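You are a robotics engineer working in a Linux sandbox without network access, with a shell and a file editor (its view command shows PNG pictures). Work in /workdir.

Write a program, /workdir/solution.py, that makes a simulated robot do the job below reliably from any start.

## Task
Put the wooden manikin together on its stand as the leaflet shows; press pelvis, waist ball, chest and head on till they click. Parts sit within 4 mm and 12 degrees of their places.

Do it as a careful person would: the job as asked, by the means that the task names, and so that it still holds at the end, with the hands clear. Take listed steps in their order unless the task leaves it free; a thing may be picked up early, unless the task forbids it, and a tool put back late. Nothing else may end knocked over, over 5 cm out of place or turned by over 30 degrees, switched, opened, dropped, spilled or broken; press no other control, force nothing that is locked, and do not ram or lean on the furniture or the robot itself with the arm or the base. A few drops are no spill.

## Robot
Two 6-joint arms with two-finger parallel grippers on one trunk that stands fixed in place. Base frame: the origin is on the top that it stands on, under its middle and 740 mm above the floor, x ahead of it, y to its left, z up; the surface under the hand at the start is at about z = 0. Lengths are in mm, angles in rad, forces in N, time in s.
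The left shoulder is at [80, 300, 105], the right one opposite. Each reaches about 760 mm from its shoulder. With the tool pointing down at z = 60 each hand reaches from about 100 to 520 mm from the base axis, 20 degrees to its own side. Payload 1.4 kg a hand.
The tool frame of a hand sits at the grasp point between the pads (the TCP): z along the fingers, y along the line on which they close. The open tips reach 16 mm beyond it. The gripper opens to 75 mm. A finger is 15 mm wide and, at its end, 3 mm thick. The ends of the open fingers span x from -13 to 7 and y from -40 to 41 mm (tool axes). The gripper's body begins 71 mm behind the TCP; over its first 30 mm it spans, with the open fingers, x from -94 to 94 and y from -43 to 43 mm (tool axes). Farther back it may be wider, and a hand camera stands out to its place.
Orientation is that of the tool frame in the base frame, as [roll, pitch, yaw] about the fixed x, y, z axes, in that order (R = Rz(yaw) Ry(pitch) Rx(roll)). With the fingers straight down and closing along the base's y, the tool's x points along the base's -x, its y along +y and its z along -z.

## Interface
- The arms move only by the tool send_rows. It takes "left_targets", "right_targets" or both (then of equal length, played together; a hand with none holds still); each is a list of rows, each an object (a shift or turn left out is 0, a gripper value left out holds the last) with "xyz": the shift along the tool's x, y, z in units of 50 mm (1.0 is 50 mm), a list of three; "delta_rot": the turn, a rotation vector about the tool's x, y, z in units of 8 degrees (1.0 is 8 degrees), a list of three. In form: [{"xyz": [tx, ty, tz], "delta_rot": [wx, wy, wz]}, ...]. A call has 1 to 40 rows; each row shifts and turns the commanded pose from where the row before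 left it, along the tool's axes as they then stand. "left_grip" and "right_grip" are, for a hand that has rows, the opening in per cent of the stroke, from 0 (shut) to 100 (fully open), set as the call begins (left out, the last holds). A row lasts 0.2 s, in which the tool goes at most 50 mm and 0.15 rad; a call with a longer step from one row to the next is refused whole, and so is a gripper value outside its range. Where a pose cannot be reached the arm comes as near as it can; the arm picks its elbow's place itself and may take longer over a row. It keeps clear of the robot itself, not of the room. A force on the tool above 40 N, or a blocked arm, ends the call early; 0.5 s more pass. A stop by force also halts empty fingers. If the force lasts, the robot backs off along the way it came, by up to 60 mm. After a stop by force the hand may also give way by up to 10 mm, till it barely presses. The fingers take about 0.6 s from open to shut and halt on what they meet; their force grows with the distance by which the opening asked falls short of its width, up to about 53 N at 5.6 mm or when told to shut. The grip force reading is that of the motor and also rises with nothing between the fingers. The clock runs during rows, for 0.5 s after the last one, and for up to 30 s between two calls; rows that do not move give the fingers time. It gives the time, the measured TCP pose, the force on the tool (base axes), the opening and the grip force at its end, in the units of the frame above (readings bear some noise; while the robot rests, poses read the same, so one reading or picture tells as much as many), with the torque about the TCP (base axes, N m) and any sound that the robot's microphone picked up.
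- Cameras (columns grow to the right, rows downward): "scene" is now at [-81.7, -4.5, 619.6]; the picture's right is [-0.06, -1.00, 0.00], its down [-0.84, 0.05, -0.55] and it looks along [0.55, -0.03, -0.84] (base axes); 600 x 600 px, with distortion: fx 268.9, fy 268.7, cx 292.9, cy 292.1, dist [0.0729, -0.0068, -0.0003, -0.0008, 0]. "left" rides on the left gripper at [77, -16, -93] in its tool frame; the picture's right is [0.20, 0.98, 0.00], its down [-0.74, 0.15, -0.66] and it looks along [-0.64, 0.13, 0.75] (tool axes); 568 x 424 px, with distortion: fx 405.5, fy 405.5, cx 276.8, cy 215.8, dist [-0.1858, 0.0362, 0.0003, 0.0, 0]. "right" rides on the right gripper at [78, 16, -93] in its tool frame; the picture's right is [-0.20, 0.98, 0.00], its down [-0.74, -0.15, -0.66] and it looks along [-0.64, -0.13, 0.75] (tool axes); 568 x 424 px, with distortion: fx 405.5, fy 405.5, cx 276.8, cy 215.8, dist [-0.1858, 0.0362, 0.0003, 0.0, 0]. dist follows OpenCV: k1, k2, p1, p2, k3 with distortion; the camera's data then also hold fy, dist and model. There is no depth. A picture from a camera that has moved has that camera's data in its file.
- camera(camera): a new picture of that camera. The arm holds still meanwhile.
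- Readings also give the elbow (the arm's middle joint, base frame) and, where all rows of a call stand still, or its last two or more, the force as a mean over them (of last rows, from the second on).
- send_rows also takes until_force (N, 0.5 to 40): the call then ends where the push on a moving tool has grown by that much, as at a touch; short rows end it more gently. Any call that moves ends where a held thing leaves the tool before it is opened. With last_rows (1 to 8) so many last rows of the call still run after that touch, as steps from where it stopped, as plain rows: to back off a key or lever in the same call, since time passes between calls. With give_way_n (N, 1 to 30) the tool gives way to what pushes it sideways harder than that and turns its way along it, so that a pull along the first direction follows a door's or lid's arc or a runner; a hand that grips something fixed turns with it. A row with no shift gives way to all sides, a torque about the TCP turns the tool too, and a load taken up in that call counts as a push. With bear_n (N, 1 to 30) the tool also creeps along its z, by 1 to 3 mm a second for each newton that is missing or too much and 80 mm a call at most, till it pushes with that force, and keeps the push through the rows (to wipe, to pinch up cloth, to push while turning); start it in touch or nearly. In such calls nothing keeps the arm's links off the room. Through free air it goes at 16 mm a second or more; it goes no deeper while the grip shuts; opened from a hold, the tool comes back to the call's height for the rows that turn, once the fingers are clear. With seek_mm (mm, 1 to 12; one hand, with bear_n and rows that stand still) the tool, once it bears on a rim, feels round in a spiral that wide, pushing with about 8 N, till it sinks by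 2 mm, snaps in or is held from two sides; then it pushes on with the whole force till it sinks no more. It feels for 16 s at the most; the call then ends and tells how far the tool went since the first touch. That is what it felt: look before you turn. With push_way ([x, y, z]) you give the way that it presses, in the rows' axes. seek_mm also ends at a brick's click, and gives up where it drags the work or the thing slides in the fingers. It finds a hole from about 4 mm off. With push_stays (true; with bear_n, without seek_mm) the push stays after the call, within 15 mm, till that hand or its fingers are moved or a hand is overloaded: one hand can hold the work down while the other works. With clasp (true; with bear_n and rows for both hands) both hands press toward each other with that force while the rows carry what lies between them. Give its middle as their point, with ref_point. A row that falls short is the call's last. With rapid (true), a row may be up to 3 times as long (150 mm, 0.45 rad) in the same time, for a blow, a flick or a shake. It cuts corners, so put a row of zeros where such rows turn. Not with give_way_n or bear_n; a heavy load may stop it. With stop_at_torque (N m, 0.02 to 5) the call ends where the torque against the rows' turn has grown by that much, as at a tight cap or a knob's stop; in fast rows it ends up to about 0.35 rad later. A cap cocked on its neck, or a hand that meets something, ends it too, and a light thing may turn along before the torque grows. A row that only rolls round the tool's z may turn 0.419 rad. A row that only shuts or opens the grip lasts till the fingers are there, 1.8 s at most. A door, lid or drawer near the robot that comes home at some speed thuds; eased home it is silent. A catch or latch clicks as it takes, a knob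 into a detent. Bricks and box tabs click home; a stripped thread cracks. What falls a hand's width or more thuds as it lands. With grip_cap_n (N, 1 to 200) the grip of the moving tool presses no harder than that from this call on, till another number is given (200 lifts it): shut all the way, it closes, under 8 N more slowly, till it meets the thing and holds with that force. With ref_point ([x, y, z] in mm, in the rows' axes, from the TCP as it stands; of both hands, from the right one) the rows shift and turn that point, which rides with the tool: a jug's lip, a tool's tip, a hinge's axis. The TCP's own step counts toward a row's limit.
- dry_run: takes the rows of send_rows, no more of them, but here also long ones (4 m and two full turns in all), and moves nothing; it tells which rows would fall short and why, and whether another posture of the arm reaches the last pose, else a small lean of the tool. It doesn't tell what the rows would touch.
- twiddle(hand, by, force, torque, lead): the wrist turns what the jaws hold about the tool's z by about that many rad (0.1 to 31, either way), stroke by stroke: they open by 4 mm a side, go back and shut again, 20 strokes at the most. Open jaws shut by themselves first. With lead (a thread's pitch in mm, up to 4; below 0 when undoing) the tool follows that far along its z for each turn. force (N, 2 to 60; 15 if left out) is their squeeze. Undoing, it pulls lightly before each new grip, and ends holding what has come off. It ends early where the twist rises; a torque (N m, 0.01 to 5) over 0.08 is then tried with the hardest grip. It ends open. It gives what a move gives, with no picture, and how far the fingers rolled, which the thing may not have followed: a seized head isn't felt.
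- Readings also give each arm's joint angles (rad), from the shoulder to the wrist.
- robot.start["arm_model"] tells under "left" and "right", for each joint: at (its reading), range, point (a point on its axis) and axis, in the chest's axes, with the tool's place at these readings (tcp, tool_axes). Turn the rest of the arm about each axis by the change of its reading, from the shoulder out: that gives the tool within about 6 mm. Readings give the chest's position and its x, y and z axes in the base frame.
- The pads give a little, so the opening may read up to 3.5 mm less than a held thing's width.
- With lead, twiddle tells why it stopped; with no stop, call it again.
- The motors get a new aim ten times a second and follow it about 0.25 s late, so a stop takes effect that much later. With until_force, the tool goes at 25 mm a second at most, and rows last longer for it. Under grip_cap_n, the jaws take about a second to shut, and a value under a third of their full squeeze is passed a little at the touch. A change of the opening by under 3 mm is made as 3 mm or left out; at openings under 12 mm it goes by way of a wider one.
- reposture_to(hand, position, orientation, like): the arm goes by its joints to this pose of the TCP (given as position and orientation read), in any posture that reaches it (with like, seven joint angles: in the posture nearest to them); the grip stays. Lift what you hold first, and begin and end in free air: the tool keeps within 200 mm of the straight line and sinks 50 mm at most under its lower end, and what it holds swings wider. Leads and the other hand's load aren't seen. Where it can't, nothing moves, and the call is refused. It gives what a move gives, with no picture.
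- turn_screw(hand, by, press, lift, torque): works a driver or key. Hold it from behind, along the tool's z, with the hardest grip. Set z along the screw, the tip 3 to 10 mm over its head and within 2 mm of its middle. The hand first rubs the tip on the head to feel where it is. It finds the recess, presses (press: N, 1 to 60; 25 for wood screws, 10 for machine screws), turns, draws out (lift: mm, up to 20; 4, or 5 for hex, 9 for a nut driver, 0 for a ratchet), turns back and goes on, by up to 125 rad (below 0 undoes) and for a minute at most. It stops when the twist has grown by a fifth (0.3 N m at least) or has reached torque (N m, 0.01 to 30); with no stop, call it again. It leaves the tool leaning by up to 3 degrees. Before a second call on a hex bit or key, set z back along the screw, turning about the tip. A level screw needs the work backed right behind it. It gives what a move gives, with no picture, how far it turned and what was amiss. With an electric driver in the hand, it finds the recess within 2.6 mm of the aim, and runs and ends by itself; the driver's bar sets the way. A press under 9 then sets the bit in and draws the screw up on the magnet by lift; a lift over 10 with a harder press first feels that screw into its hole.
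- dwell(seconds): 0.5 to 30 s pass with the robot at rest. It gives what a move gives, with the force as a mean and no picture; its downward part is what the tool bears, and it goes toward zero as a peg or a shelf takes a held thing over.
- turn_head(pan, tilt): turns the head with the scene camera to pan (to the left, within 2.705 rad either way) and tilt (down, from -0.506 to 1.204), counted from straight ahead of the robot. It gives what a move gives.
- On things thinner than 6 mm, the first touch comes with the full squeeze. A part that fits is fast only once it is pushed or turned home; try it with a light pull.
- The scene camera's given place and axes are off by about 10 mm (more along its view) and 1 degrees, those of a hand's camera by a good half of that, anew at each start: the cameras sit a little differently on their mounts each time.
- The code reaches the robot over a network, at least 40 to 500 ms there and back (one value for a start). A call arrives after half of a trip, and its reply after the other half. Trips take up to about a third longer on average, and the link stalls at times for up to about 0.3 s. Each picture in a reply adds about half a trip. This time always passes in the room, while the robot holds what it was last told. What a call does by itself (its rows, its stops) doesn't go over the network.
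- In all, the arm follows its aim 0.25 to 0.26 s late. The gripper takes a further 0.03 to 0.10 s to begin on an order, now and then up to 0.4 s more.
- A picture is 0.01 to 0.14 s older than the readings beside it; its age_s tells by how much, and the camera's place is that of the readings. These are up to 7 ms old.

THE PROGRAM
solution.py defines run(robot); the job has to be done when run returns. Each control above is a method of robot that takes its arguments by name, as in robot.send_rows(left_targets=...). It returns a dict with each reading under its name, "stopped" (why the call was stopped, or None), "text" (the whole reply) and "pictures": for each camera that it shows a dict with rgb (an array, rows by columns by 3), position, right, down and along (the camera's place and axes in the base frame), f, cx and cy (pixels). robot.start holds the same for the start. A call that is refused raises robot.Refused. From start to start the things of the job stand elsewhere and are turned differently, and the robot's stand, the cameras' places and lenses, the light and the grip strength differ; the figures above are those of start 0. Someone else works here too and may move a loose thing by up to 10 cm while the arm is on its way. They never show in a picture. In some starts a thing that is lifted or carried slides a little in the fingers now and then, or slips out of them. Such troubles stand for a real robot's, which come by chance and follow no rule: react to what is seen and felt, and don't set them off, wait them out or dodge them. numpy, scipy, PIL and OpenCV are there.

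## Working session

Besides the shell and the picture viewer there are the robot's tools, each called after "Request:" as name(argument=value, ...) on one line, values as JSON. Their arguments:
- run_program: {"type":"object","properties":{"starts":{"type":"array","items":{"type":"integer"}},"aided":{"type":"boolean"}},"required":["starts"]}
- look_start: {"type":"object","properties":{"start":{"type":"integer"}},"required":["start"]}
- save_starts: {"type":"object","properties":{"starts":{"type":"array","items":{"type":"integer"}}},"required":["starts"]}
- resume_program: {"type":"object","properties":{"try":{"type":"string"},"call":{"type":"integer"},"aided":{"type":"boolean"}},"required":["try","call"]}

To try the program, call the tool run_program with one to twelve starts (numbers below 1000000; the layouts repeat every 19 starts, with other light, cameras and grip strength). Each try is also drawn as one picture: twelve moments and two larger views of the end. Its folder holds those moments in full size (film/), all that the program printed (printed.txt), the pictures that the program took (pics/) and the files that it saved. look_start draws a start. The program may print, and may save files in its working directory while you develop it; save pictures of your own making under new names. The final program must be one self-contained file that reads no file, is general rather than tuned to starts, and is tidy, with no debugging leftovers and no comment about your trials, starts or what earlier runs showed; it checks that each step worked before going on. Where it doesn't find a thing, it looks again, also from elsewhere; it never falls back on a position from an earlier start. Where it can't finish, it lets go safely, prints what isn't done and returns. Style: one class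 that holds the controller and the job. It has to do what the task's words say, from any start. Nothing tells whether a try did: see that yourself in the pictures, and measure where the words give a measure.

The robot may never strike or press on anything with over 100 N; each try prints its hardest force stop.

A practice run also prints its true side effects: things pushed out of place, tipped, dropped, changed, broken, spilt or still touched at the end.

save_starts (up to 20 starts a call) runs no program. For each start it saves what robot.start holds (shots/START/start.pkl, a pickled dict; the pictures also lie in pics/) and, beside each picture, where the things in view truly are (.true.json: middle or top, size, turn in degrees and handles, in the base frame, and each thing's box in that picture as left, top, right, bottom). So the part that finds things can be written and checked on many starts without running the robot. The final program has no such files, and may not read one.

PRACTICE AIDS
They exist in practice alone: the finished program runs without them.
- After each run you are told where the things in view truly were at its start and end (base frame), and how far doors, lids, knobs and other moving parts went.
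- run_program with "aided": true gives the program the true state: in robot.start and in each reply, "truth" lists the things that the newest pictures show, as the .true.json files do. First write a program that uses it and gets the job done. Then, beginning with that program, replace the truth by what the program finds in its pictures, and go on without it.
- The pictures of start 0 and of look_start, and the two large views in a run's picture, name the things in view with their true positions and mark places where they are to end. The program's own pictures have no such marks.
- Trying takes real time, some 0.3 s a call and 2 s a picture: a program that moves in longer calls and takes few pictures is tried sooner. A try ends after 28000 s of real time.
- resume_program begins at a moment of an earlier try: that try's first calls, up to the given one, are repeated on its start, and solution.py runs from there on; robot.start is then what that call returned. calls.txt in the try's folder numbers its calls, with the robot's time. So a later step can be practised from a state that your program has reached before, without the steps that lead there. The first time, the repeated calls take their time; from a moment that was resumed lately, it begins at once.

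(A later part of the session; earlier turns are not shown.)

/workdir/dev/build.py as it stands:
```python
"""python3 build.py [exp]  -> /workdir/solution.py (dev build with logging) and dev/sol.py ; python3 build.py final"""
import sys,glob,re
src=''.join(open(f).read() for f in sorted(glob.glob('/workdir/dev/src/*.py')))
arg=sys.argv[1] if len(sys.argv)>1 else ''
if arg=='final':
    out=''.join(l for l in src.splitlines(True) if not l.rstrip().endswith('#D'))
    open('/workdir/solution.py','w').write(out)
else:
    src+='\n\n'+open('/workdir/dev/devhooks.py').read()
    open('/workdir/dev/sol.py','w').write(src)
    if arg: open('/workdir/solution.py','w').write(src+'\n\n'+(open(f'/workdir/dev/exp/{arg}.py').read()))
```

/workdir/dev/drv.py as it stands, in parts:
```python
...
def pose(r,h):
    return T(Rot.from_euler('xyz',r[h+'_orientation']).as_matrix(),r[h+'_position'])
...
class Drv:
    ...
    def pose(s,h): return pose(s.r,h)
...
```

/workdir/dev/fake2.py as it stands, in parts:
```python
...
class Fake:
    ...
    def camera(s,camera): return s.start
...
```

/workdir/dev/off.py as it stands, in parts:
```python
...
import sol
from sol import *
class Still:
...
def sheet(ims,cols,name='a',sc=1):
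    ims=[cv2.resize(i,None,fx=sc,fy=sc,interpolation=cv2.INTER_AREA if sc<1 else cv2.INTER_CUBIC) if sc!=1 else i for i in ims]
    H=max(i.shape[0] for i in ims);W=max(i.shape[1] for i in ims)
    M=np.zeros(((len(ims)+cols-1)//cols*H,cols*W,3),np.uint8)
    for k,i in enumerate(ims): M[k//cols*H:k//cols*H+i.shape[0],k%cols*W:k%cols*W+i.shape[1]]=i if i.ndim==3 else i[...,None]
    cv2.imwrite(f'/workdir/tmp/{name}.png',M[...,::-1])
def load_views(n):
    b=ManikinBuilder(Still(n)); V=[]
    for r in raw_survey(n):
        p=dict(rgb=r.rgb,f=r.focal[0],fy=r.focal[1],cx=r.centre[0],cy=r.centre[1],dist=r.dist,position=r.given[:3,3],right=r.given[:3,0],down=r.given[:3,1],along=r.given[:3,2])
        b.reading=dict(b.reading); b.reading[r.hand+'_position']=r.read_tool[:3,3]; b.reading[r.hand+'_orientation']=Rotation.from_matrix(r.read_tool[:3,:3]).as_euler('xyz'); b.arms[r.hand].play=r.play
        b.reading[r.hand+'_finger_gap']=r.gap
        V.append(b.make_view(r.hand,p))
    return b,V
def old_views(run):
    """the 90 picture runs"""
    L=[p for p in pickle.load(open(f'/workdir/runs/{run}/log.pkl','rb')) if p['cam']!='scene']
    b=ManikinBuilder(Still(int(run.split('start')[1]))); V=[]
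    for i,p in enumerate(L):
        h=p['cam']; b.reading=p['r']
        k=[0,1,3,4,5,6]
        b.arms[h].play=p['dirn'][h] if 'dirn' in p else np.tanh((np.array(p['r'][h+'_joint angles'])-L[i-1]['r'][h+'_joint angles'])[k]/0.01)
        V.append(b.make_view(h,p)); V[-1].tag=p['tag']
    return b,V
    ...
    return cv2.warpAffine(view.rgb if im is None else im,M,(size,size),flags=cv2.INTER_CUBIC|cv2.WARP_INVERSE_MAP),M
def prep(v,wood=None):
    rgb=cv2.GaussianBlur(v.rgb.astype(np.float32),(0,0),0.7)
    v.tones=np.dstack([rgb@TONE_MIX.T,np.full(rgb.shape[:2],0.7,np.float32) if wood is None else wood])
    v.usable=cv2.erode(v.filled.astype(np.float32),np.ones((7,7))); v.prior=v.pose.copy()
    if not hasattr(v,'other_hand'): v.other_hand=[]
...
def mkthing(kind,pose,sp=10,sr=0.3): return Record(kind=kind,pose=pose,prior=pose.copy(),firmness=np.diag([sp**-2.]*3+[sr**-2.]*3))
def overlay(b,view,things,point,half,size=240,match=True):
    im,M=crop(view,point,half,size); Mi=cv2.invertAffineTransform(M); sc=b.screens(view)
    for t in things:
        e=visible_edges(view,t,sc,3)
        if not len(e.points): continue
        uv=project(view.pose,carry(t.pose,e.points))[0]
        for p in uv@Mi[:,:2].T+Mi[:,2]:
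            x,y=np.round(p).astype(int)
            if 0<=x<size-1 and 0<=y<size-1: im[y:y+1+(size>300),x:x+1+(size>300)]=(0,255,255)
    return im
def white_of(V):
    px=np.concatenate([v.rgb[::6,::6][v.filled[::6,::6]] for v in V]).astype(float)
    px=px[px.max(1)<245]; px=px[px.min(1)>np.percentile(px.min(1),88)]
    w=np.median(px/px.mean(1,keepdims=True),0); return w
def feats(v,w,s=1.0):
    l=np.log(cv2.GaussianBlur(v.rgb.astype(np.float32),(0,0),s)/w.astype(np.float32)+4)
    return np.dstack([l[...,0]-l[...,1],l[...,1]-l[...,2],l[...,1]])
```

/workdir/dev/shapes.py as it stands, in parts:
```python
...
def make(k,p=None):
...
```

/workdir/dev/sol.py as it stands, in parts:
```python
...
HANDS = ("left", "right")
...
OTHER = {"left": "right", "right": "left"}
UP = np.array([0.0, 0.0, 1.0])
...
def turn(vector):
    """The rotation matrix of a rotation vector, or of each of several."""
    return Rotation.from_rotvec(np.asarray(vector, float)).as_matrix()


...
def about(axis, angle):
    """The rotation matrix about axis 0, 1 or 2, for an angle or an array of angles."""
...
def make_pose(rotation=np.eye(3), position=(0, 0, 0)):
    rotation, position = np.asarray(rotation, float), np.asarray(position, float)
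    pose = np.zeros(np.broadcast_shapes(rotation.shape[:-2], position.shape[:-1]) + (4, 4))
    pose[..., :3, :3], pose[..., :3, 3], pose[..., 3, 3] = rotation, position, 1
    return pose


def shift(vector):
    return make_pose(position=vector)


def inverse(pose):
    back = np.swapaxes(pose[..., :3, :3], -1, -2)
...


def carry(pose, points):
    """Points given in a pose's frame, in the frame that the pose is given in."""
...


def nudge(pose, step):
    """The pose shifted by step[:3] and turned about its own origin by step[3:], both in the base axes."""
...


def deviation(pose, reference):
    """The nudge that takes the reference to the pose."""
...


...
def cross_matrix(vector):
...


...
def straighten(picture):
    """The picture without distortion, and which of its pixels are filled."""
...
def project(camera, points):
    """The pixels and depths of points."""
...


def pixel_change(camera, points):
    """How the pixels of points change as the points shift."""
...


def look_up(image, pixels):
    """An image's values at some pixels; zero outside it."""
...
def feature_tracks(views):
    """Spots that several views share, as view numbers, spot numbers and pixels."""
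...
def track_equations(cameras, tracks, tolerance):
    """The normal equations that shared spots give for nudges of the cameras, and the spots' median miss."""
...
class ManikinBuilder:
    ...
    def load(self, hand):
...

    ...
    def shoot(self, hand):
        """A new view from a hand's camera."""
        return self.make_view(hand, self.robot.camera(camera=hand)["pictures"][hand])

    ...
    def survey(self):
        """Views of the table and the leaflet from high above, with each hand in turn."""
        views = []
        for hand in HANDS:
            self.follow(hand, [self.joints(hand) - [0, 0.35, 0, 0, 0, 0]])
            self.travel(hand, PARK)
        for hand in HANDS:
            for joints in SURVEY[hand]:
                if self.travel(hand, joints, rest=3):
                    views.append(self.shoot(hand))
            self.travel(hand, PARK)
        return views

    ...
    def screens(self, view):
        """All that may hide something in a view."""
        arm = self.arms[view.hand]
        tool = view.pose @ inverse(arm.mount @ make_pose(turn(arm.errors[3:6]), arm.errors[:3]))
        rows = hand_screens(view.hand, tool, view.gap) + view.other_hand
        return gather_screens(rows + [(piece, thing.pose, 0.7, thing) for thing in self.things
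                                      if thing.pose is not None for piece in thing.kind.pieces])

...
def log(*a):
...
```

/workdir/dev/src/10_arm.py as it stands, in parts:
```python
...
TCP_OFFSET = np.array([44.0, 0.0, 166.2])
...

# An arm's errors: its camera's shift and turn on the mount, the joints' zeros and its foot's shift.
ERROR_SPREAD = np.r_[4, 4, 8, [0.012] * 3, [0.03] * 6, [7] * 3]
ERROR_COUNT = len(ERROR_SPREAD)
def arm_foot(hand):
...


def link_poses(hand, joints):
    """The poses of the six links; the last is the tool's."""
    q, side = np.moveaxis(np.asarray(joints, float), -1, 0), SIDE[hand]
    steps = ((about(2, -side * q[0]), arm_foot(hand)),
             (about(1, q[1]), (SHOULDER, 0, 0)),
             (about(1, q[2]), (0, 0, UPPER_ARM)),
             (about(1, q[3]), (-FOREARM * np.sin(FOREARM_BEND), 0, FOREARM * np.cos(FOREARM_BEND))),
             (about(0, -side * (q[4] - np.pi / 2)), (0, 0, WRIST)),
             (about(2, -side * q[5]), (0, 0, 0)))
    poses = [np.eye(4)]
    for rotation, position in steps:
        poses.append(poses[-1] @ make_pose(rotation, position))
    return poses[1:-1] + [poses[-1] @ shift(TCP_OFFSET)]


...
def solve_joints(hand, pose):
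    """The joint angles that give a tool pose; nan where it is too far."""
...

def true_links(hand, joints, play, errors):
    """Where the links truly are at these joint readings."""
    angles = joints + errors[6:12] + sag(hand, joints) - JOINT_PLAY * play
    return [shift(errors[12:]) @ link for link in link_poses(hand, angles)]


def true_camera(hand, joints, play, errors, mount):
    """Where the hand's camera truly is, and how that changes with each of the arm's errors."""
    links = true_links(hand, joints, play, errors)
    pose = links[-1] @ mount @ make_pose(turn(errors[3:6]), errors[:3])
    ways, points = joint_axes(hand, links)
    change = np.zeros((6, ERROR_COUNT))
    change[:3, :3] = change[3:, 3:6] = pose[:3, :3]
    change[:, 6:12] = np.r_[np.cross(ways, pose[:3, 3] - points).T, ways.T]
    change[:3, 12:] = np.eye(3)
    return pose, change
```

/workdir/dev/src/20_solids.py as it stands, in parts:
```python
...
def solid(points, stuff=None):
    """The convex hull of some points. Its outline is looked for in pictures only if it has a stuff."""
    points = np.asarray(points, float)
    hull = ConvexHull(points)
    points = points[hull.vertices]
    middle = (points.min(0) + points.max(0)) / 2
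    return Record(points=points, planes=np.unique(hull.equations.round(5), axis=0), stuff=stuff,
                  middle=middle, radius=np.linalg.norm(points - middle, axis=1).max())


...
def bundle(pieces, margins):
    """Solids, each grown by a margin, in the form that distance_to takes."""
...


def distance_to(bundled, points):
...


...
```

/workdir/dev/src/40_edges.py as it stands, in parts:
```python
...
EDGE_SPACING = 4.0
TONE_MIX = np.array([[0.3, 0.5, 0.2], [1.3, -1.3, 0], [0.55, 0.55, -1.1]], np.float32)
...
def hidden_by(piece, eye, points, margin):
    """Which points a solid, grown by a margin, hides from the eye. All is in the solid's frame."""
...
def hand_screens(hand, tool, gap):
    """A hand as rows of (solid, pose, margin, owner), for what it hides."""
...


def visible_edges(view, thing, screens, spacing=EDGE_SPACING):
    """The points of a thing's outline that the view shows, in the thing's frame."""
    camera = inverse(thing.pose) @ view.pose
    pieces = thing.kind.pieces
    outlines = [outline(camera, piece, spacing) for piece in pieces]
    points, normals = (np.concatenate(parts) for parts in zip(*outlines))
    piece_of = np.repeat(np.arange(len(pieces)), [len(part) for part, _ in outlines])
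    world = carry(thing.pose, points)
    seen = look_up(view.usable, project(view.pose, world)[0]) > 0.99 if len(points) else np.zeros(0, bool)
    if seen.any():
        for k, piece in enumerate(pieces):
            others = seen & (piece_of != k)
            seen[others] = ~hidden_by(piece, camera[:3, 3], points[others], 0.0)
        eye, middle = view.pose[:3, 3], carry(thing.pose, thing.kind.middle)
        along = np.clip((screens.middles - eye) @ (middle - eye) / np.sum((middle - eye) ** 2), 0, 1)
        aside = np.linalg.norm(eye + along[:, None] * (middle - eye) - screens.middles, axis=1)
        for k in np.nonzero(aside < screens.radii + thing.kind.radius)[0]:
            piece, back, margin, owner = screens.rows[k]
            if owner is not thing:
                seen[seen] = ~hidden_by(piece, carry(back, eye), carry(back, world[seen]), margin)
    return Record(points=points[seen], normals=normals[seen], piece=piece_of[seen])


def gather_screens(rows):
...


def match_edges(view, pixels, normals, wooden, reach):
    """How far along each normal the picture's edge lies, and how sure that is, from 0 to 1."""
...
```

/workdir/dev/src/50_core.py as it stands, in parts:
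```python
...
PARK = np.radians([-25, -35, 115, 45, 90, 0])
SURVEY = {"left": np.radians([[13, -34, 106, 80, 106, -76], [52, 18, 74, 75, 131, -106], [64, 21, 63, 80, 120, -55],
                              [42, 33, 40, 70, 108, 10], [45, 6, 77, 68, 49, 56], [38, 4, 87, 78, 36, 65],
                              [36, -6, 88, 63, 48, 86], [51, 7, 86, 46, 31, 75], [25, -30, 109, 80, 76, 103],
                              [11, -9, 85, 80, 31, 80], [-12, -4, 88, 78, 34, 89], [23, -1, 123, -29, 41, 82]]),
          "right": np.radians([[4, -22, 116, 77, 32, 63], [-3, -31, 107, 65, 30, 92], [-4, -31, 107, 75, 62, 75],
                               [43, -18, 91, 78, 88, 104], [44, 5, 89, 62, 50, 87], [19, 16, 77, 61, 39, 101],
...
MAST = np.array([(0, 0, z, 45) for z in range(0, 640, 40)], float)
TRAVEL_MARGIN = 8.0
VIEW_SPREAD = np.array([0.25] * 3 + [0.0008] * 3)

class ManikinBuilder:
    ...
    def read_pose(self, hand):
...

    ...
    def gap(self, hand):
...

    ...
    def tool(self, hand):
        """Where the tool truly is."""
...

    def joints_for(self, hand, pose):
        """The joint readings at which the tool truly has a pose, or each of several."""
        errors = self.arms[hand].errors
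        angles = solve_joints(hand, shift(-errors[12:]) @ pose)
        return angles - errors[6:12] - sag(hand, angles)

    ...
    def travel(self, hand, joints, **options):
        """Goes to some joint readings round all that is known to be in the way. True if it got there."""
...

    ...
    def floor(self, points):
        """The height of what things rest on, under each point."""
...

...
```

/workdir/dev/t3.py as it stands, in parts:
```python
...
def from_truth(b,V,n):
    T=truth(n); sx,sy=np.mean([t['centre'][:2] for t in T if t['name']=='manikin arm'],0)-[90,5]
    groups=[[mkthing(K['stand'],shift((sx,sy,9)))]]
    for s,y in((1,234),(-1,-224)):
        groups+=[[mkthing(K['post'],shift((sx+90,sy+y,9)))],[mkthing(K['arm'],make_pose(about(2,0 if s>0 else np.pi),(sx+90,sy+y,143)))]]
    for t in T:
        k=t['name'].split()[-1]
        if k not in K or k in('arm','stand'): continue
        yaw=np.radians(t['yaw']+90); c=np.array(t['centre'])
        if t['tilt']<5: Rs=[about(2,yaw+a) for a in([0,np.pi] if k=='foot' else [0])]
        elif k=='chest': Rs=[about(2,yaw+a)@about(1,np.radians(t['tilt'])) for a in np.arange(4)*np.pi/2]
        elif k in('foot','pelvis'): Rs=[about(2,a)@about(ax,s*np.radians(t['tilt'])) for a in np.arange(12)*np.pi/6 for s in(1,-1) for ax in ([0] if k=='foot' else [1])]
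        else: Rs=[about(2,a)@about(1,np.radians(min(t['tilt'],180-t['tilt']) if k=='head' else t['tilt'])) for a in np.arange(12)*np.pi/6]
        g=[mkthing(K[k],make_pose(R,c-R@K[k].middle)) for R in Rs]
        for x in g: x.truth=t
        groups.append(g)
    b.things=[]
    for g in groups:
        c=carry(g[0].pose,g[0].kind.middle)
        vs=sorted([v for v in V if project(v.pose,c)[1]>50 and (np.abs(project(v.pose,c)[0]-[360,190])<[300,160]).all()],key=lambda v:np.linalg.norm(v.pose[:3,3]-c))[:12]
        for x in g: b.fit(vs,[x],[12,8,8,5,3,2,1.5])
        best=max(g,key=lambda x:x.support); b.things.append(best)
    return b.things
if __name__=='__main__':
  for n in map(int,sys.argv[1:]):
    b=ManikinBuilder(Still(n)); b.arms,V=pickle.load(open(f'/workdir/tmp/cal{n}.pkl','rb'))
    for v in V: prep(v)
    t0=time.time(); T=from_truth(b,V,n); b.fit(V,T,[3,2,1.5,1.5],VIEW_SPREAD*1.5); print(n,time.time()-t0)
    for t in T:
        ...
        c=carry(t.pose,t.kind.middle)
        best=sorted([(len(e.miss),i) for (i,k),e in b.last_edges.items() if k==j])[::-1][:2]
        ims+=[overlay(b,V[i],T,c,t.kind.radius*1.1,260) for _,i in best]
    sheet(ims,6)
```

View /workdir/tmp/a.png

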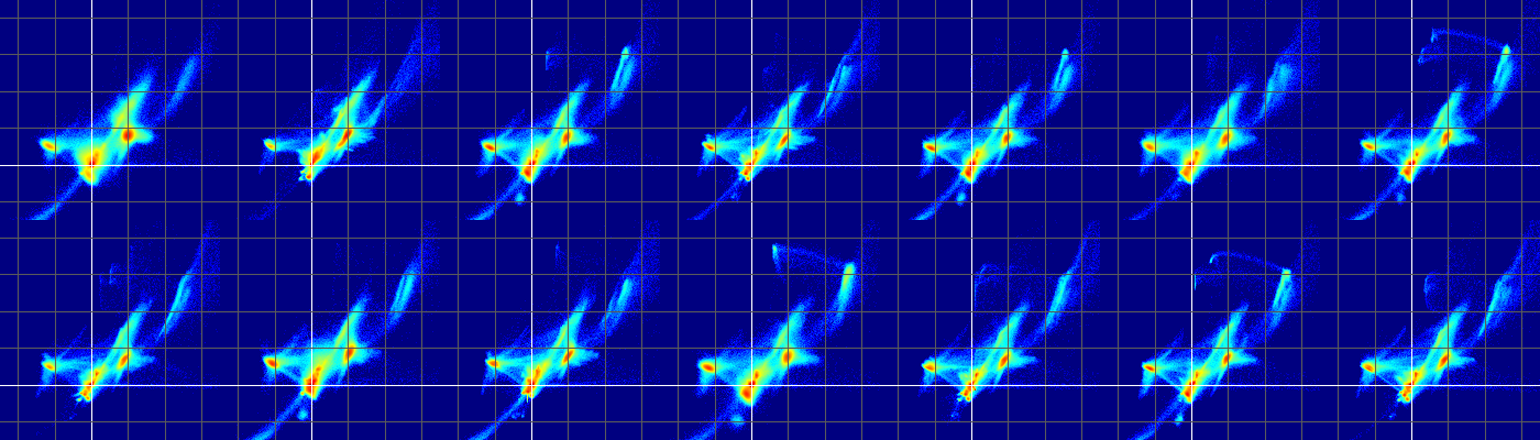

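```bash
cd /workdir/dev; cat >> off.py <<'E'
def sg(x): return 1/(1+np.exp(-np.clip(x,-30,30)))
def wood0(v,w):
    F=feats(v,w); a,b=F[...,0],F[...,1]
    return (sg((b-.2)/.03)*sg((b-1.15*a-.02)/.025)*sg((a-.04)/.02)*sg((.38-a)/.02)).astype(np.float32)
def loaded(n,wood=wood0):
    b=ManikinBuilder(Still(n)); b.arms,V=pickle.load(open(f'/workdir/tmp/cal{n}.pkl','rb'))
    for h in HANDS:
        W=[v for v in V if v.hand==h]; w=white_of(W)
        for v in W: v.white=w; prep(v,wood(v,w))
    return b,V
E
python3 - <<'E'
s=open('t3.py').read()
s=s.replace("    b.things=[]\n","""    b.things=[]
    from scipy.optimize import minimize
    C=np.array([t['centre'] for t in T if 'arm' not in t['name'] and 'stand' not in t['name'] and 'board' not in t['name']])
    B=[cv2.GaussianBlur(v.tones[...,3],(0,0),7) for v in V[:50]]
    G=lambda x:make_pose(about(2,x[3]/300),x[:3])
    x=minimize(lambda x:-sum(look_up(im,project(v.pose,carry(G(x),C))[0]).sum() for v,im in zip(V,B)),np.zeros(4),method='Powell',options=dict(xtol=.05,ftol=1e-3)).x
    for g in groups:
        for t in g: t.pose=G(x)@t.pose; t.prior=t.pose.copy()
    b.gauge=G(x); print(x)
""")
s=s.replace("""    b=ManikinBuilder(Still(n)); b.arms,V=pickle.load(open(f'/workdir/tmp/cal{n}.pkl','rb'))
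    for v in V: prep(v)
""","    b,V=loaded(n)\n")
s=s.replace("[::-1][:2]","[::-1][2:4]").replace("260)","200)").replace("sheet(ims,6)","sheet(ims,8)")
open('t3.py','w').write(s)
E
python3 - <<'E'
import numpy as np,cv2
p=np.array([[0,0],[10,0],[10,10],[0,10]],np.float32); r=cv2.convexHull(p,returnPoints=False)[:,0]; s=p[np.roll(r,-1)]-p[r]; print(p[r],s[:,::-1]*(1,-1))
E
rm -f ../tmp/a.png; python3 t3.py 0
```

```text
[[ 0.  0.]
 [10.  0.]
 [10. 10.]
 [ 0. 10.]] [[  0. -10.]
 [ 10.  -0.]
 [  0.  10.]
 [-10.  -0.]]
[  1.54 -11.29  -9.78  -3.06]
0 4.08246922492981
stand [331.56 -49.31   8.07] z [ 0.01 -0.03  1.  ] x [ 1.   -0.04 -0.01] 8655 0.42 None None
post [426.47 181.98   4.26] z [0.02 0.   1.  ] x [ 1.    0.04 -0.02] 1079 0.6 None None
arm [430.31 177.69 133.2 ] z [ 0.03 -0.1   0.99] x [ 1.   -0.02 -0.03] 774 0.49 None None
post [ 415.91 -276.39    4.64] z [0.02 0.   1.  ] x [ 1.   -0.03 -0.02] 1340 0.47 None None
arm [ 425.61 -270.93  134.31] z [0.02 0.11 0.99] x [-0.96  0.29 -0.01] 1416 0.35 None None
foot [226.35 214.73  -1.09] z [0.13 0.3  0.95] x [ 0.33  0.89 -0.32] 106 0.38 [224.0, 218.0, 25.0] 157.0
shin [379.06  38.34   5.2 ] z [0.03 0.   1.  ] x [ 0.72  0.69 -0.02] 1707 0.42 [381.0, 49.0, 44.0] -43.0
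thigh [232.24  34.12  -1.48] z [-0.03 -0.15  0.99] x [ 0.97 -0.22 -0.  ] 839 0.14 [231.0, 35.0, 46.0] -99.0
foot [474.34 106.63   3.2 ] z [ 0.04 -0.04  1.  ] x [ 0.63 -0.77 -0.06] 1168 0.45 [468.0, 127.0, 25.0] -140.0
shin [214.1   91.89   6.21] z [ 0.03 -0.21  0.98] x [ 0.24 -0.95 -0.21] 405 0.13 [215.0, 95.0, 44.0] -165.0
thigh [ 216.12 -142.5     2.8 ] z [ 0.03 -0.17  0.99] x [-0.92  0.38  0.1 ] 1696 0.1 [221.0, -139.0, 46.0] 63.0
pelvis [147.82 -82.    -9.89] z [0.02 0.06 1.  ] x [ 0.19  0.98 -0.06] 282 0.02 [148.0, -69.0, 21.0] -13.0
ball [ 300.46 -185.45    7.03] z [0.01 0.   1.  ] x [ 0.44 -0.9  -0.  ] 1474 0.68 [307.0, -177.0, 26.0] -152.0
chest [432.45 -65.38  19.92] z [0.15 0.98 0.09] x [-0.02  0.1  -0.99] 2266 0.51 [440.0, -23.0, 27.0] 173.0
head [ 208.71 -305.79   22.25] z [-0.91  0.36 -0.21] x [ 0.19 -0.09 -0.98] 166 0.5 [196.0, -292.0, 17.0] -118.0
```

View /workdir/tmp/a.png

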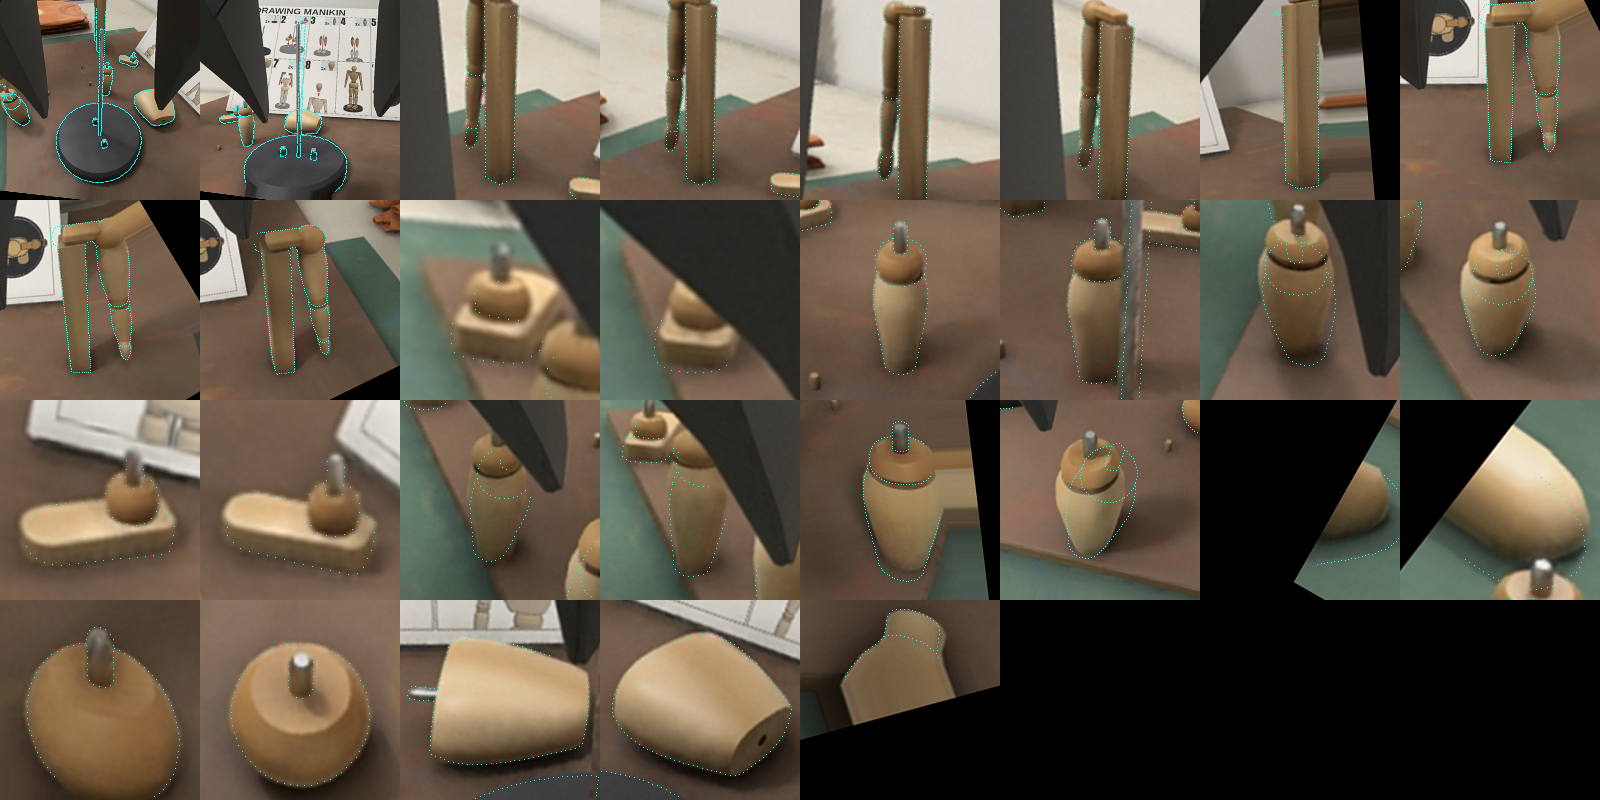

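```bash
cd /workdir/dev; python3 - <<'E'
s=open('src/10_arm.py').read()
s=s.replace("the joints' zeros and its foot's shift.","the joints' zeros, its foot's shift and lean.")
s=s.replace("[0.03] * 6, [7] * 3]","[0.03] * 6, [7] * 3, [0.01] * 2]")
s=s.replace('''def true_links(hand, joints, play, errors):''','''def foot_error(hand, errors):
    return make_pose(turn(np.r_[errors[15:], 0]), arm_foot(hand) + errors[12:15]) @ shift(-arm_foot(hand))


def true_links(hand, joints, play, errors):''')
s=s.replace("    return [shift(errors[12:]) @ link for link in link_poses(hand, angles)]","    return foot_error(hand, errors) @ np.array(link_poses(hand, angles))")
s=s.replace("    change[:3, 12:] = np.eye(3)\n","    change[:3, 12:15] = np.eye(3)\n    change[:, 15:] = np.r_[-cross_matrix(pose[:3, 3] - arm_foot(hand)), np.eye(3)][:, :2]\n")
s=s.replace("    return poses[1:-1] + [poses[-1] @ shift(TCP_OFFSET)]","    return poses[1:-1] + [poses[-1] @ shift(TCP_OFFSET)]")
open('src/10_arm.py','w').write(s)
s=open('src/50_core.py').read()
s=s.replace("shift(-errors[12:]) @ pose","inverse(foot_error(hand, errors)) @ pose")
open('src/50_core.py','w').write(s)
E
cat > src/25_kinds.py <<'E'


# ---------------------------------------------------------------- the kit

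import sys as _s; _s.path.insert(0,'/workdir/dev'); exec(open('/workdir/dev/shapes.py').read().replace('from sol import *',''))

BOARD_HALF, BOARD_TOP = np.array([250.0, 310.0]), 9.0
POST_PLACES = np.array([(-35.0, 229.0, BOARD_TOP), (-35.0, -229.0, BOARD_TOP)])      # from the board's middle


def make_kind(name, pieces, height, rests=(), symmetry=1):
    """A kind of thing. Its rests are (axis, degrees) from upright; its symmetry about z is 1, 2 or 0 for round."""
    points = np.concatenate([piece.points for piece in pieces])
    low, high = points.min(0), points.max(0)
    grid = np.stack(np.meshgrid(*map(np.arange, low + 1, high, [4] * 3)), -1).reshape(-1, 3)
    wood = [piece for piece in pieces if piece.stuff == "wood"]
    return Record(name=name, pieces=pieces, height=height, symmetry=symmetry, points=points, middle=(low + high) / 2,
                  radius=np.linalg.norm(points - (low + high) / 2, axis=1).max(),
                  rests=[about(axis, np.radians(degrees)) for axis, degrees in rests],
                  wooden=np.array([piece.stuff == "wood" for piece in pieces]),
                  core=grid[distance_to(bundle(wood, [0] * len(wood)), grid) < 0] if wood else None,
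                  skin=skin(pieces, 4), rough_skin=skin(pieces, 9))


FOOT = make_kind("foot", make("foot"), 20, [(0, 0), (0, 90), (0, -90), (1, 90), (1, -150)])
SHIN = make_kind("shin", make("shin"), 58, [(1, 0), (1, 84)], 0)
THIGH = make_kind("thigh", make("thigh"), 62, [(1, 0), (1, 82)], 0)
PELVIS = make_kind("pelvis", make("pelvis"), 30, [(1, 0), (1, 25), (1, 90), (1, 140)], 2)
WAIST = make_kind("waist ball", make("ball"), 22, [(1, 0), (1, 70), (1, 125)], 0)
CHEST = make_kind("chest", make("chest"), 52, [(1, 0), (1, 85), (1, 145), (0, 75)], 2)
HEAD = make_kind("head", make("head"), 48, [(1, 0), (1, 77), (1, 100)], 0)
ARM = make_kind("arm", make("arm"), 9, [(1, 90), (1, -90)])
STAND = make_kind("stand", make("stand"), 12, symmetry=2)
POST = make_kind("post", make("post"), 132)
LOOSE_KINDS = (FOOT, FOOT, SHIN, SHIN, THIGH, THIGH, PELVIS, WAIST, CHEST, HEAD)


def make_thing(kind, pose=None):
    return Record(kind=kind, pose=pose, support=0.0, seen=0)


def expect(thing, spreads, pose=None):
    """Says where the next fit expects a thing, with the spreads of its place (x and y, z) and turn (tilt, yaw)."""
    flat, height, tilt, yaw = spreads
    thing.pose = thing.prior = thing.pose if pose is None else pose
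    thing.firmness = np.diag(np.array([flat, flat, height, tilt, tilt, yaw], float) ** -2)
    return thing


def middle_of(thing):
    return carry(thing.pose, thing.kind.middle)
E
cat > src/60_seeing.py <<'E'

    # ------------------------------------------------------------ seeing

    def shoot(self, hand):
        """A new view from a hand's camera."""
        view = self.make_view(hand, self.robot.camera(camera=hand)["pictures"][hand])
        if self.arms[hand].mount is not None:
            view.pose = self.expected_camera(view)[0]
            self.develop(view)
        return view

    def make_view(self, hand, picture):
        rgb, filled = straighten(picture)
        axes = Rotation.from_matrix(np.array([picture[way] for way in ("right", "down", "along")]).T).as_matrix()
        given, other = make_pose(axes, picture["position"]), OTHER[hand]
        return Record(hand=hand, rgb=rgb, filled=filled, given=given, pose=given, play=self.arms[hand].play,
                      read_tool=self.read_pose(hand), gap=self.gap(hand),
                      other_hand=hand_screens(other, self.tool(other), self.gap(other)))

    def develop(self, view):
        """Adds the maps that outlines are looked for in, and marks what the hand itself leaves open."""
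        rgb = view.rgb.astype(np.float32) / self.arms[view.hand].white
        view.tones = np.dstack([cv2.GaussianBlur(rgb, (0, 0), 0.7) @ TONE_MIX.T, woodiness(rgb)])
        view.usable = cv2.erode(view.filled.astype(np.float32), np.ones((7, 7)))
        covered = np.zeros(view.usable.shape, np.uint8)
        for piece, pose, _, _ in hand_screens(view.hand, inverse(self.mount(view.hand)), view.gap):
            pixels, depth = project(np.eye(4), carry(pose, piece.points))
            if depth.min() > 5:
                cv2.fillConvexPoly(covered, cv2.convexHull(pixels.round().astype(np.int32)), 1)
        view.open = view.usable * (1 - cv2.dilate(covered, np.ones((9, 9))))

    def mount(self, hand):
        """Where the camera truly is in the tool's frame."""
        arm = self.arms[hand]
        return arm.mount @ make_pose(turn(arm.errors[3:6]), arm.errors[:3])

    def expected_camera(self, view):
        arm = self.arms[view.hand]
        joints = solve_joints(view.hand, view.given @ inverse(arm.mount))
        return true_camera(view.hand, joints, view.play, arm.errors, arm.mount)

    def screens(self, view):
        """All that may hide something in a view."""
        rows = hand_screens(view.hand, view.pose @ inverse(self.mount(view.hand)), view.gap) + view.other_hand
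        return gather_screens(rows + [(piece, thing.pose, 0.7, thing) for thing in self.things
                                      if thing.pose is not None for piece in thing.kind.pieces])

    def camera_equations(self, views, spread, tracks, tolerance):
        """What the joint readings say about the views' poses. With tracks, the arms' errors are found anew."""
        size = 6 * len(views)
        if spread is None:
            return np.eye(size) * 1e9, np.zeros(size)
        expected = [self.expected_camera(view) for view in views]
        off = np.concatenate([deviation(view.pose, pose) for view, (pose, _) in zip(views, expected)])
        if tracks is None:
            weight = np.tile(spread, len(views)) ** -2.0
            return np.diag(weight), -weight * off
        change = np.concatenate([np.kron([view.hand == hand for hand in HANDS], by_errors)
                                 for view, (_, by_errors) in zip(views, expected)])
        off += change @ np.concatenate([self.arms[hand].errors for hand in HANDS])
        gain = np.tile(ERROR_SPREAD, 2)[:, None] ** 2 * change.T
        weight = np.linalg.inv(np.diag(np.tile(spread, len(views)) ** 2) + change @ gain)
        for hand, errors in zip(HANDS, (gain @ weight @ off).reshape(2, -1)):
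            self.arms[hand].errors = errors
        firmness, pull, miss = track_equations(np.array([view.pose for view in views]), tracks, tolerance)
        self.last_cal = miss, off @ weight @ off / size  #D
        return firmness + weight, -pull - weight @ off

    def fit(self, views, things, reaches, spread=None, tracks=None):
        """Moves things, and given a spread also the views, till their outlines lie on the pictures' edges.

        There is a round for each reach (in pixels). Afterwards a thing's support tells what share of its
        outline was found. Gives the covariance of the things' and the views' poses.
        """
        first = 6 * len(things)
        size = first + 6 * len(views)
        screens, edges = [self.screens(view) for view in views if things], {}
        for number, reach in enumerate(reaches):
            terms = []
            for (i, view), (j, thing) in product(enumerate(views), enumerate(things)):
                if number == 0 or reach != reaches[number - 1] and (i, j) in edges:
                    edges[i, j] = visible_edges(view, thing, screens[i], max(EDGE_SPACING, reach))
                    if len(edges[i, j].points) < 4:
                        del edges[i, j]
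                if (i, j) in edges:
                    terms.append((np.r_[6 * j:6 * j + 6, first + 6 * i:first + 6 * i + 6],
                                  measure_edges(view, thing, edges[i, j], reach), edges[i, j]))
            known, drawn = np.zeros((size, size)), np.zeros(size)
            known[first:, first:], drawn[first:] = self.camera_equations(views, spread, tracks, 0.6 * reach)
            for j, thing in enumerate(things):
                known[6 * j:6 * j + 6, 6 * j:6 * j + 6] = thing.firmness
                drawn[6 * j:6 * j + 6] = -thing.firmness @ deviation(thing.pose, thing.prior)
            step = np.zeros(size)
            for _ in range(3):
                firmness, pull = known.copy(), drawn.copy()
                for place, change, edge in terms:
                    left = (edge.miss - change @ step[place]) / (0.7 * reach)
                    weight = edge.sure / (1 + left ** 2) ** 2 / max(0.8, 0.6 * reach) ** 2
                    firmness[np.ix_(place, place)] += change.T * weight @ change
                    pull[place] += change.T @ (weight * edge.miss)
                step = np.linalg.solve(firmness, pull)
            for moving, part in zip([*things, *views], step.reshape(-1, 6)):
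                moving.pose = nudge(moving.pose, part)
        for j, thing in enumerate(things):
            mine = [edge for (_, k), edge in edges.items() if k == j]
            thing.seen = sum(edge.worth.sum() for edge in mine)
            found = sum((edge.worth * edge.sure * np.exp(-0.5 * (edge.miss / 1.2) ** 2)).sum() for edge in mine)
            thing.support = found / (thing.seen + 10)
        self.last_edges = edges  #D
        return np.linalg.inv(firmness)

    # ------------------------------------------------------------ finding the kit

    def survey(self):
        """Views of the table and the leaflet from high above, with each hand in turn."""
        views = []
        for hand in HANDS:
            for joints in SURVEY[hand]:
                if self.travel(hand, joints, rest=3):
                    views.append(self.shoot(hand))
            self.travel(hand, PARK)
        return views

    def calibrate(self, views):
        """Finds the errors of both arms and cameras from the spots that the views share. Gives those spots."""
        for hand, arm in self.arms.items():
            mine = [view for view in views if view.hand == hand]
            mounts = np.array([inverse(view.read_tool) @ view.given for view in mine])
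            arm.mount = make_pose(Rotation.from_matrix(mounts[:, :3, :3]).mean().as_matrix(), mounts[:, :3, 3].mean(0))
            arm.white = white_of(mine)
        tracks = feature_tracks(views)
        self.fit(views, [], [100] * 3 + [30] * 2 + [12] * 2 + [5] * 2 + [2.5] * 2 + [1.5] * 3, VIEW_SPREAD, tracks)
        for view in views:
            self.develop(view)
        log('calib',len(tracks.view),self.last_cal)  #D
        return tracks

    def find_kit(self, views, tracks):
        """Finds the posts with the hanging arms and the stand, and levels the calibration by them."""
        xs, ys = np.arange(150, 600, 4.0), np.arange(-520, 440, 4.0)
        columns = wood_volume(views, xs, ys, np.arange(30, 135, 10.0)).mean(2)
        best = 0.0
        for yaw in np.arange(-0.3, 0.31, 0.02):
            offsets = np.outer([229, -229, 256, -256], about(2, yaw)[:2, 1]) / 4
            both = sum(np.sqrt(ndimage.shift(columns, -offset, order=1) + 0.01) for offset in offsets)
            if both.max() > best:
                i, j = np.unravel_index(both.argmax(), both.shape)
                best, between = both.max(), make_pose(about(2, yaw), (xs[i], ys[j], BOARD_TOP))
        posts = [make_thing(POST, between @ make_pose(about(2, half), (0, y, 0))) for y, half in ((229, 0), (-229, np.pi))]
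        hanging = [make_thing(ARM, post.pose @ shift(UP * POST.height)) for post in posts]
        xs, ys = (np.arange(-160, 160, 4.0) + place for place in carry(between, (-90, 0, 0))[:2])
        dark = mean_in_views(views, [darkness(view) for view in views], xs, ys, [BOARD_TOP + STAND.height])[..., 0]
        disc = np.hypot(*np.mgrid[-18:19, -18:19]) * 4
        i, j = np.unravel_index(ndimage.correlate(dark, (disc < 58) - 1.0 * ((disc > 62) & (disc < 72))).argmax(), dark.shape)
        stand = make_thing(STAND, make_pose(between[:3, :3], (xs[i], ys[j], BOARD_TOP)))
        self.things = [stand, *posts, *hanging]
        for thing in self.things:
            expect(thing, (10, 10, 0.03, 0.05))
        self.fit(views, self.things, [12, 12, 8, 8, 5, 3, 2])
        log('kit',[(t.kind.name,t.pose[:3,3],round(t.support,2)) for t in self.things])  #D
        for thing in (stand, *posts):
            upright = make_pose(about(2, np.arctan2(*thing.pose[1::-1, 0])), np.r_[thing.pose[:2, 3], BOARD_TOP])
            thing.prior, thing.firmness = upright, np.diag(np.array([20, 20, 0.1, 0.001, 0.001, 0.1]) ** -2.0)
        for thing in hanging:
            expect(thing, (20, 20, 0.1, 0.1))
        self.fit(views, self.things, [4, 3, 3, 2, 1.5, 1.5], VIEW_SPREAD, tracks)
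        log('kit',self.last_cal,[(t.kind.name,t.pose[:3,3],round(t.support,2)) for t in self.things])  #D
        for hand in HANDS: log(self.arms[hand].errors*np.r_[1,1,1,[57.3]*9,1,1,1,57.3,57.3])  #D
        self.stand, self.posts, self.hanging = stand, posts, hanging
        self.board = (posts[0].pose[:2, 3] + posts[1].pose[:2, 3]) / 2 + (35, -5)

    def find_loose(self, views, kinds, low, high):
        """Finds things of the given kinds that rest between two corners on the table."""
        xs, ys = (np.arange(a, b, VOXEL) for a, b in zip(low, high))
        zs = np.arange(1, 90, VOXEL)
        volume = wood_volume(views, xs, ys, zs)
        grid = np.stack(np.meshgrid(xs, ys, zs, indexing="ij"), -1)
        origin = grid[0, 0, 0]

        def strike(thing):
            near = np.linalg.norm(grid - middle_of(thing), axis=-1) < thing.kind.radius + 6
            inside = distance_to(bundle(thing.kind.pieces, [3] * len(thing.kind.pieces)), carry(inverse(thing.pose), grid[near])) < 0
            volume[near] *= ~inside

        volume *= grid[..., 2] > self.floor(grid) + 2
        for thing in self.things:
            if thing.pose is not None:
                strike(thing)
        kinds, found, tried = list(kinds), [], np.zeros(volume.shape[:2], bool)
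        for _ in range(len(kinds) + 12):
            mass = ndimage.gaussian_filter(np.maximum(volume - 0.4, 0).sum(2), 2) * ~tried
            spot = np.unravel_index(mass.argmax(), mass.shape)
            if not kinds or mass[spot] < 0.25:
                break
            guesses = self.guess_poses(volume, origin, grid[spot][0], kinds)
            near = nearest_views(views, grid[spot][0] + UP * 25, 7)
            for thing in guesses:
                self.fit(near, [expect(thing, (5, 2, 0.1, 0.3))], [8, 5, 3])
            guesses = sorted(guesses, key=lambda thing: -thing.support)[:3]
            for thing in guesses:
                self.fit(near, [expect(thing, (5, 3, 0.2, 0.3))], [5, 3, 2, 1.5])
            best = max(guesses, key=lambda thing: thing.support)
            log('  blob',grid[spot][0][:2],float(mass[spot]),[(t.kind.name,round(t.support,2),int(t.seen)) for t in guesses])  #D
            if best.support > FOUND:
                del kinds[[kind is best.kind for kind in kinds].index(True)]
                found.append(best)
                self.things.append(best)
                strike(best)
            else:
                tried |= np.linalg.norm(grid[:, :, 0] - grid[spot][0], axis=-1) < 20
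        return found

    def guess_poses(self, volume, origin, spot, kinds):
        """Things in the resting poses near a spot that best fill a volume of wood."""
        places = spot + np.c_[np.mgrid[-6:7, -6:7].reshape(2, -1).T * VOXEL, np.zeros(169)]
        places[:, 2] = self.floor(places)
        guesses = []
        for kind in {kind.name: kind for kind in kinds}.values():
            core = kind.core[::len(kind.core) // 120 + 1]
            for rest in kind.rests:
                upright = rest[2, 2] > 0.99
                count = 1 if upright and kind.symmetry == 0 else 24
                scored = []
                for yaw in np.arange(count // 2 if upright and kind.symmetry == 2 else count) * 2 * np.pi / count:
                    rotation = about(2, yaw) @ rest
                    offset = -np.r_[(core @ rotation.T)[:, :2].mean(0), (kind.points @ rotation[2]).min()]
                    cells = (places[:, None] + core @ rotation.T + offset - origin) / VOXEL
                    filling = ndimage.map_coordinates(volume, cells.transpose(2, 0, 1), order=0).mean(1)
                    scored.append((filling.max(), yaw, make_pose(rotation, places[filling.argmax()] + offset)))
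                scored.sort(key=lambda row: -row[0])
                turned = [row for row in scored if np.cos(row[1] - scored[0][1]) < 0.3]
                guesses += [((filling - 0.3) * len(kind.core) ** 0.3, make_thing(kind, pose))
                            for filling, _, pose in scored[:1] + turned[:1]]
        return [thing for _, thing in sorted(guesses, key=lambda row: -row[0])[:9]]
E
cat >> src/40_edges.py <<'E'


def measure_edges(view, thing, edge, reach):
    """Matches an outline's points. Gives how their misses change with nudges of the thing and of the view."""
    world = carry(thing.pose, edge.points)
    edge.miss, edge.sure = match_edges(view, project(view.pose, world)[0], edge.normals, edge.wooden, reach)
    way = (edge.normals[:, None] @ pixel_change(view.pose, world))[:, 0]
    return np.c_[way, np.cross(world - thing.pose[:3, 3], way), -way, -np.cross(world - view.pose[:3, 3], way)]


# ---------------------------------------------------------------- colours and volumes

VOXEL = 3.0


def white_of(views):
    """The tint of the palest things that a camera has seen."""
    colours = np.concatenate([view.rgb[::6, ::6][view.filled[::6, ::6]] for view in views]).astype(np.float32) + 1
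    colours = colours[colours.max(1) < 245]
    colours = colours[colours.min(1) >= np.percentile(colours.min(1), 88)]
    return np.median(colours / colours.mean(1, keepdims=True), 0)


def soft_step(value):
    return 0.5 + 0.5 * np.tanh(value / 2)


def woodiness(rgb):
    """From 0 to 1, how much each pixel looks like the manikin's wood."""
    logs = np.log(cv2.GaussianBlur(rgb, (0, 0), 1.0) + 4)
    a, b = logs[..., 0] - logs[..., 1], logs[..., 1] - logs[..., 2]
    return soft_step((b-.2)/.03)*soft_step((b-1.15*a-.02)/.025)*soft_step((a-.04)/.02)*soft_step((.38-a)/.02)


def darkness(view):
    """From 0 to 1, how much each pixel looks like the stand's dark grey."""
    light, red, yellow = np.moveaxis(cv2.GaussianBlur(view.tones[..., :3], (0, 0), 2), -1, 0)
    return soft_step((0.1 - np.hypot(red, yellow.clip(min=0)) / (light + 10)) / 0.02) * soft_step((130 - light) / 10)


def mean_in_views(views, maps, xs, ys, zs):
    """For each point of a grid, the mean of some maps over the views that show it; little if few do."""
    points = np.stack(np.meshgrid(xs, ys, zs, indexing="ij"), -1).reshape(-1, 3).astype(np.float32)
    sums, alive = np.zeros((len(points), 2), np.float32), np.arange(len(points))
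    for view, values in zip(views, maps):
        pixels, depth = project(view.pose.astype(np.float32), points[alive])
        sums[alive] += look_up(np.dstack([values * view.open, view.open]), pixels) * (depth > 30)[:, None]
        alive = alive[sums[alive, 1] - 4 * sums[alive, 0] < 2.5]
    return (sums[:, 0] / (sums[:, 1] + 0.3) * (sums[:, 1] > 1.5)).reshape(len(xs), len(ys), len(zs))


def wood_volume(views, xs, ys, zs):
    return mean_in_views(views, [np.ascontiguousarray(view.tones[..., 3]) for view in views], xs, ys, zs) ** 2


def nearest_views(views, point, count):
    """The nearest views that show a point."""
    shown = [(project(view.pose, point), view) for view in views]
    shown = [(depth, view) for (pixel, depth), view in shown if depth > 30 and look_up(view.open, pixel) > 0.5]
    return [view for _, view in sorted(shown, key=lambda row: row[0])[:count]]
E
python3 - <<'E'
s=open('src/40_edges.py').read()
s=s.replace("""    return Record(points=points[seen], normals=normals[seen], piece=piece_of[seen])""",
"""    points, normals, piece_of = points[seen], normals[seen], piece_of[seen]
    inner = np.zeros(len(points), bool)
    for k, piece in enumerate(pieces):
        if piece.stuff == "wood":
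            inner[piece_of != k] |= hidden_by(piece, camera[:3, 3], 2 * points[piece_of != k] - camera[:3, 3], 0.3)
    wooden = thing.kind.wooden[piece_of]
    keep = ~(inner & wooden)
    return Record(points=points[keep], normals=normals[keep], piece=piece_of[keep], wooden=wooden[keep],
                  worth=np.ones(keep.sum()))""")
open('src/40_edges.py','w').write(s)
s=open('src/50_core.py').read()
s=s.replace("TRAVEL_MARGIN = 8.0","TRAVEL_MARGIN = 8.0\nFOUND = 0.35")
open('src/50_core.py','w').write(s)
s=open('src/10_arm.py').read()
s=s.replace("    return foot_error(hand, errors) @ np.array(link_poses(hand, angles))","    foot = foot_error(hand, errors)\n    return [foot @ link for link in link_poses(hand, angles)]")
open('src/10_arm.py','w').write(s)
s=open('off.py').read()
i=s.index('def prep('); j=s.index('def overlay('); k=s.index('def white_of')
s=s[:i]+s[j:k]
s=s.replace("        V.append(b.make_view(r.hand,p))","        V.append(b.make_view(r.hand,p)); V[-1].other_hand=[]").replace("V[-1].tag=p['tag']","V[-1].tag=p['tag']; V[-1].other_hand=[]")
s+='''
def save_state(b,V,name,**k):
    W=[Record(**{a:x for a,x in vars(v).items() if a not in('tones','usable','open')}) for v in V]
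    T=[(t.kind.name,t.pose) for t in b.things]
    pickle.dump(dict(arms=b.arms,V=W,T=T,board=getattr(b,'board',None),**k),open(f'/workdir/tmp/{name}.pkl','wb'))
KIND={k.name:k for k in (FOOT,SHIN,THIGH,PELVIS,WAIST,CHEST,HEAD,ARM,STAND,POST)}
def load_state(name,n=0):
    d=pickle.load(open(f'/workdir/tmp/{name}.pkl','rb')); b=ManikinBuilder(Still(n)); b.arms=d['arms']; b.board=d['board']
    b.things=[make_thing(KIND[k],p) for k,p in d['T']]
    if b.things: b.stand=b.things[0]
    for v in d['V']: b.develop(v)
    return b,d['V'],d
def show_fit(b,V,T,size=200,cols=8,pick=slice(0,2)):
    ims=[]
    for t in T:
        c=middle_of(t); ims+=[overlay(b,v,b.things,c,t.kind.radius*1.1,size) for v in nearest_views(V,c,9)[pick]]
    sheet(ims,cols)
'''
open('off.py','w').write(s)
E
cat > t5.py <<'E'
from off import *
for n in map(int,sys.argv[1:]):
    b,V=load_views(n) if n not in(0,6) else old_views(f'005_start{n}')
    if n in(0,6): V=V[::2]
    t=time.time(); tr=b.calibrate(V); t1=time.time(); b.find_kit(V,tr); print(n,t1-t,time.time()-t1)
    save_state(b,V,f'kit{n}',tracks=tr)
E
python3 build.py; python3 t5.py 3 8
```

```text
calib 3187 (np.float64(0.2490237918020549), np.float64(0.6966663509773632))
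kit [('stand', array([328., -40.,   9.]), 0.0), ('post', array([422., 193.,   9.]), 0.0), ('post', array([ 422., -265.,    9.]), 0.0), ('arm', array([422., 193., 141.]), 0.0), ('arm', array([ 422., -265.,  141.]), 0.0)]
kit (np.float64(0.2497194296366095), np.float64(0.6980844765122389)) [('stand', array([328., -40.,   9.]), 0.0), ('post', array([422., 193.,   9.]), 0.0), ('post', array([ 422., -265.,    9.]), 0.0), ('arm', array([422., 193., 141.]), 0.0), ('arm', array([ 422., -265.,  141.]), 0.0)]
[-2.1   3.7  -2.1  -0.12 -0.31 -0.3   0.56  0.45 -0.62 -0.02  0.57  0.9  -2.16  0.5   0.6  -0.04 -0.  ]
[-0.94  1.8  -2.93 -0.12 -0.09  0.36 -0.73  0.36 -0.6   2.14 -0.71  1.69  2.15 -0.51 -0.59 -0.01  0.02]
3 4.919288396835327 0.9360051155090332
calib 4503 (np.float64(0.25320711861891754), np.float64(1.1242817050515568))
kit [('stand', array([296.97, -88.3 ,   8.39]), np.float64(0.69)), ('post', array([387.73, 146.42,   5.09]), np.float64(0.49)), ('post', array([ 385.46, -314.09,    5.77]), np.float64(0.49)), ('arm', array([390.94, 140.2 , 136.14]), np.float64(0.51)), ('arm', array([ 390.39, -308.35,  134.01]), np.float64(0.47))]
kit (np.float64(0.2522961814895691), np.float64(1.148411059685396)) [('stand', array([297.74, -88.66,   9.01]), np.float64(0.69)), ('post', array([389.04, 146.15,   8.99]), np.float64(0.4)), ('post', array([ 384.32, -311.15,    9.  ]), np.float64(0.39)), ('arm', array([391.92, 139.82, 135.82]), np.float64(0.58)), ('arm', array([ 391.94, -312.54,  129.7 ]), np.float64(0.29))]
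[-0.67 -2.65 -1.68  0.37 -0.73 -0.1   0.5   0.13 -1.34 -3.23  1.03 -2.19 -2.36 -0.46 -3.6  -0.11 -0.4 ]
[-1.56 -6.88  1.46  0.43  0.27  0.03 -1.12  0.13 -0.24 -2.58 -2.71 -1.46  1.98  0.52 -1.98 -0.3  -0.92]
8 4.890960454940796 1.1942808628082275
```

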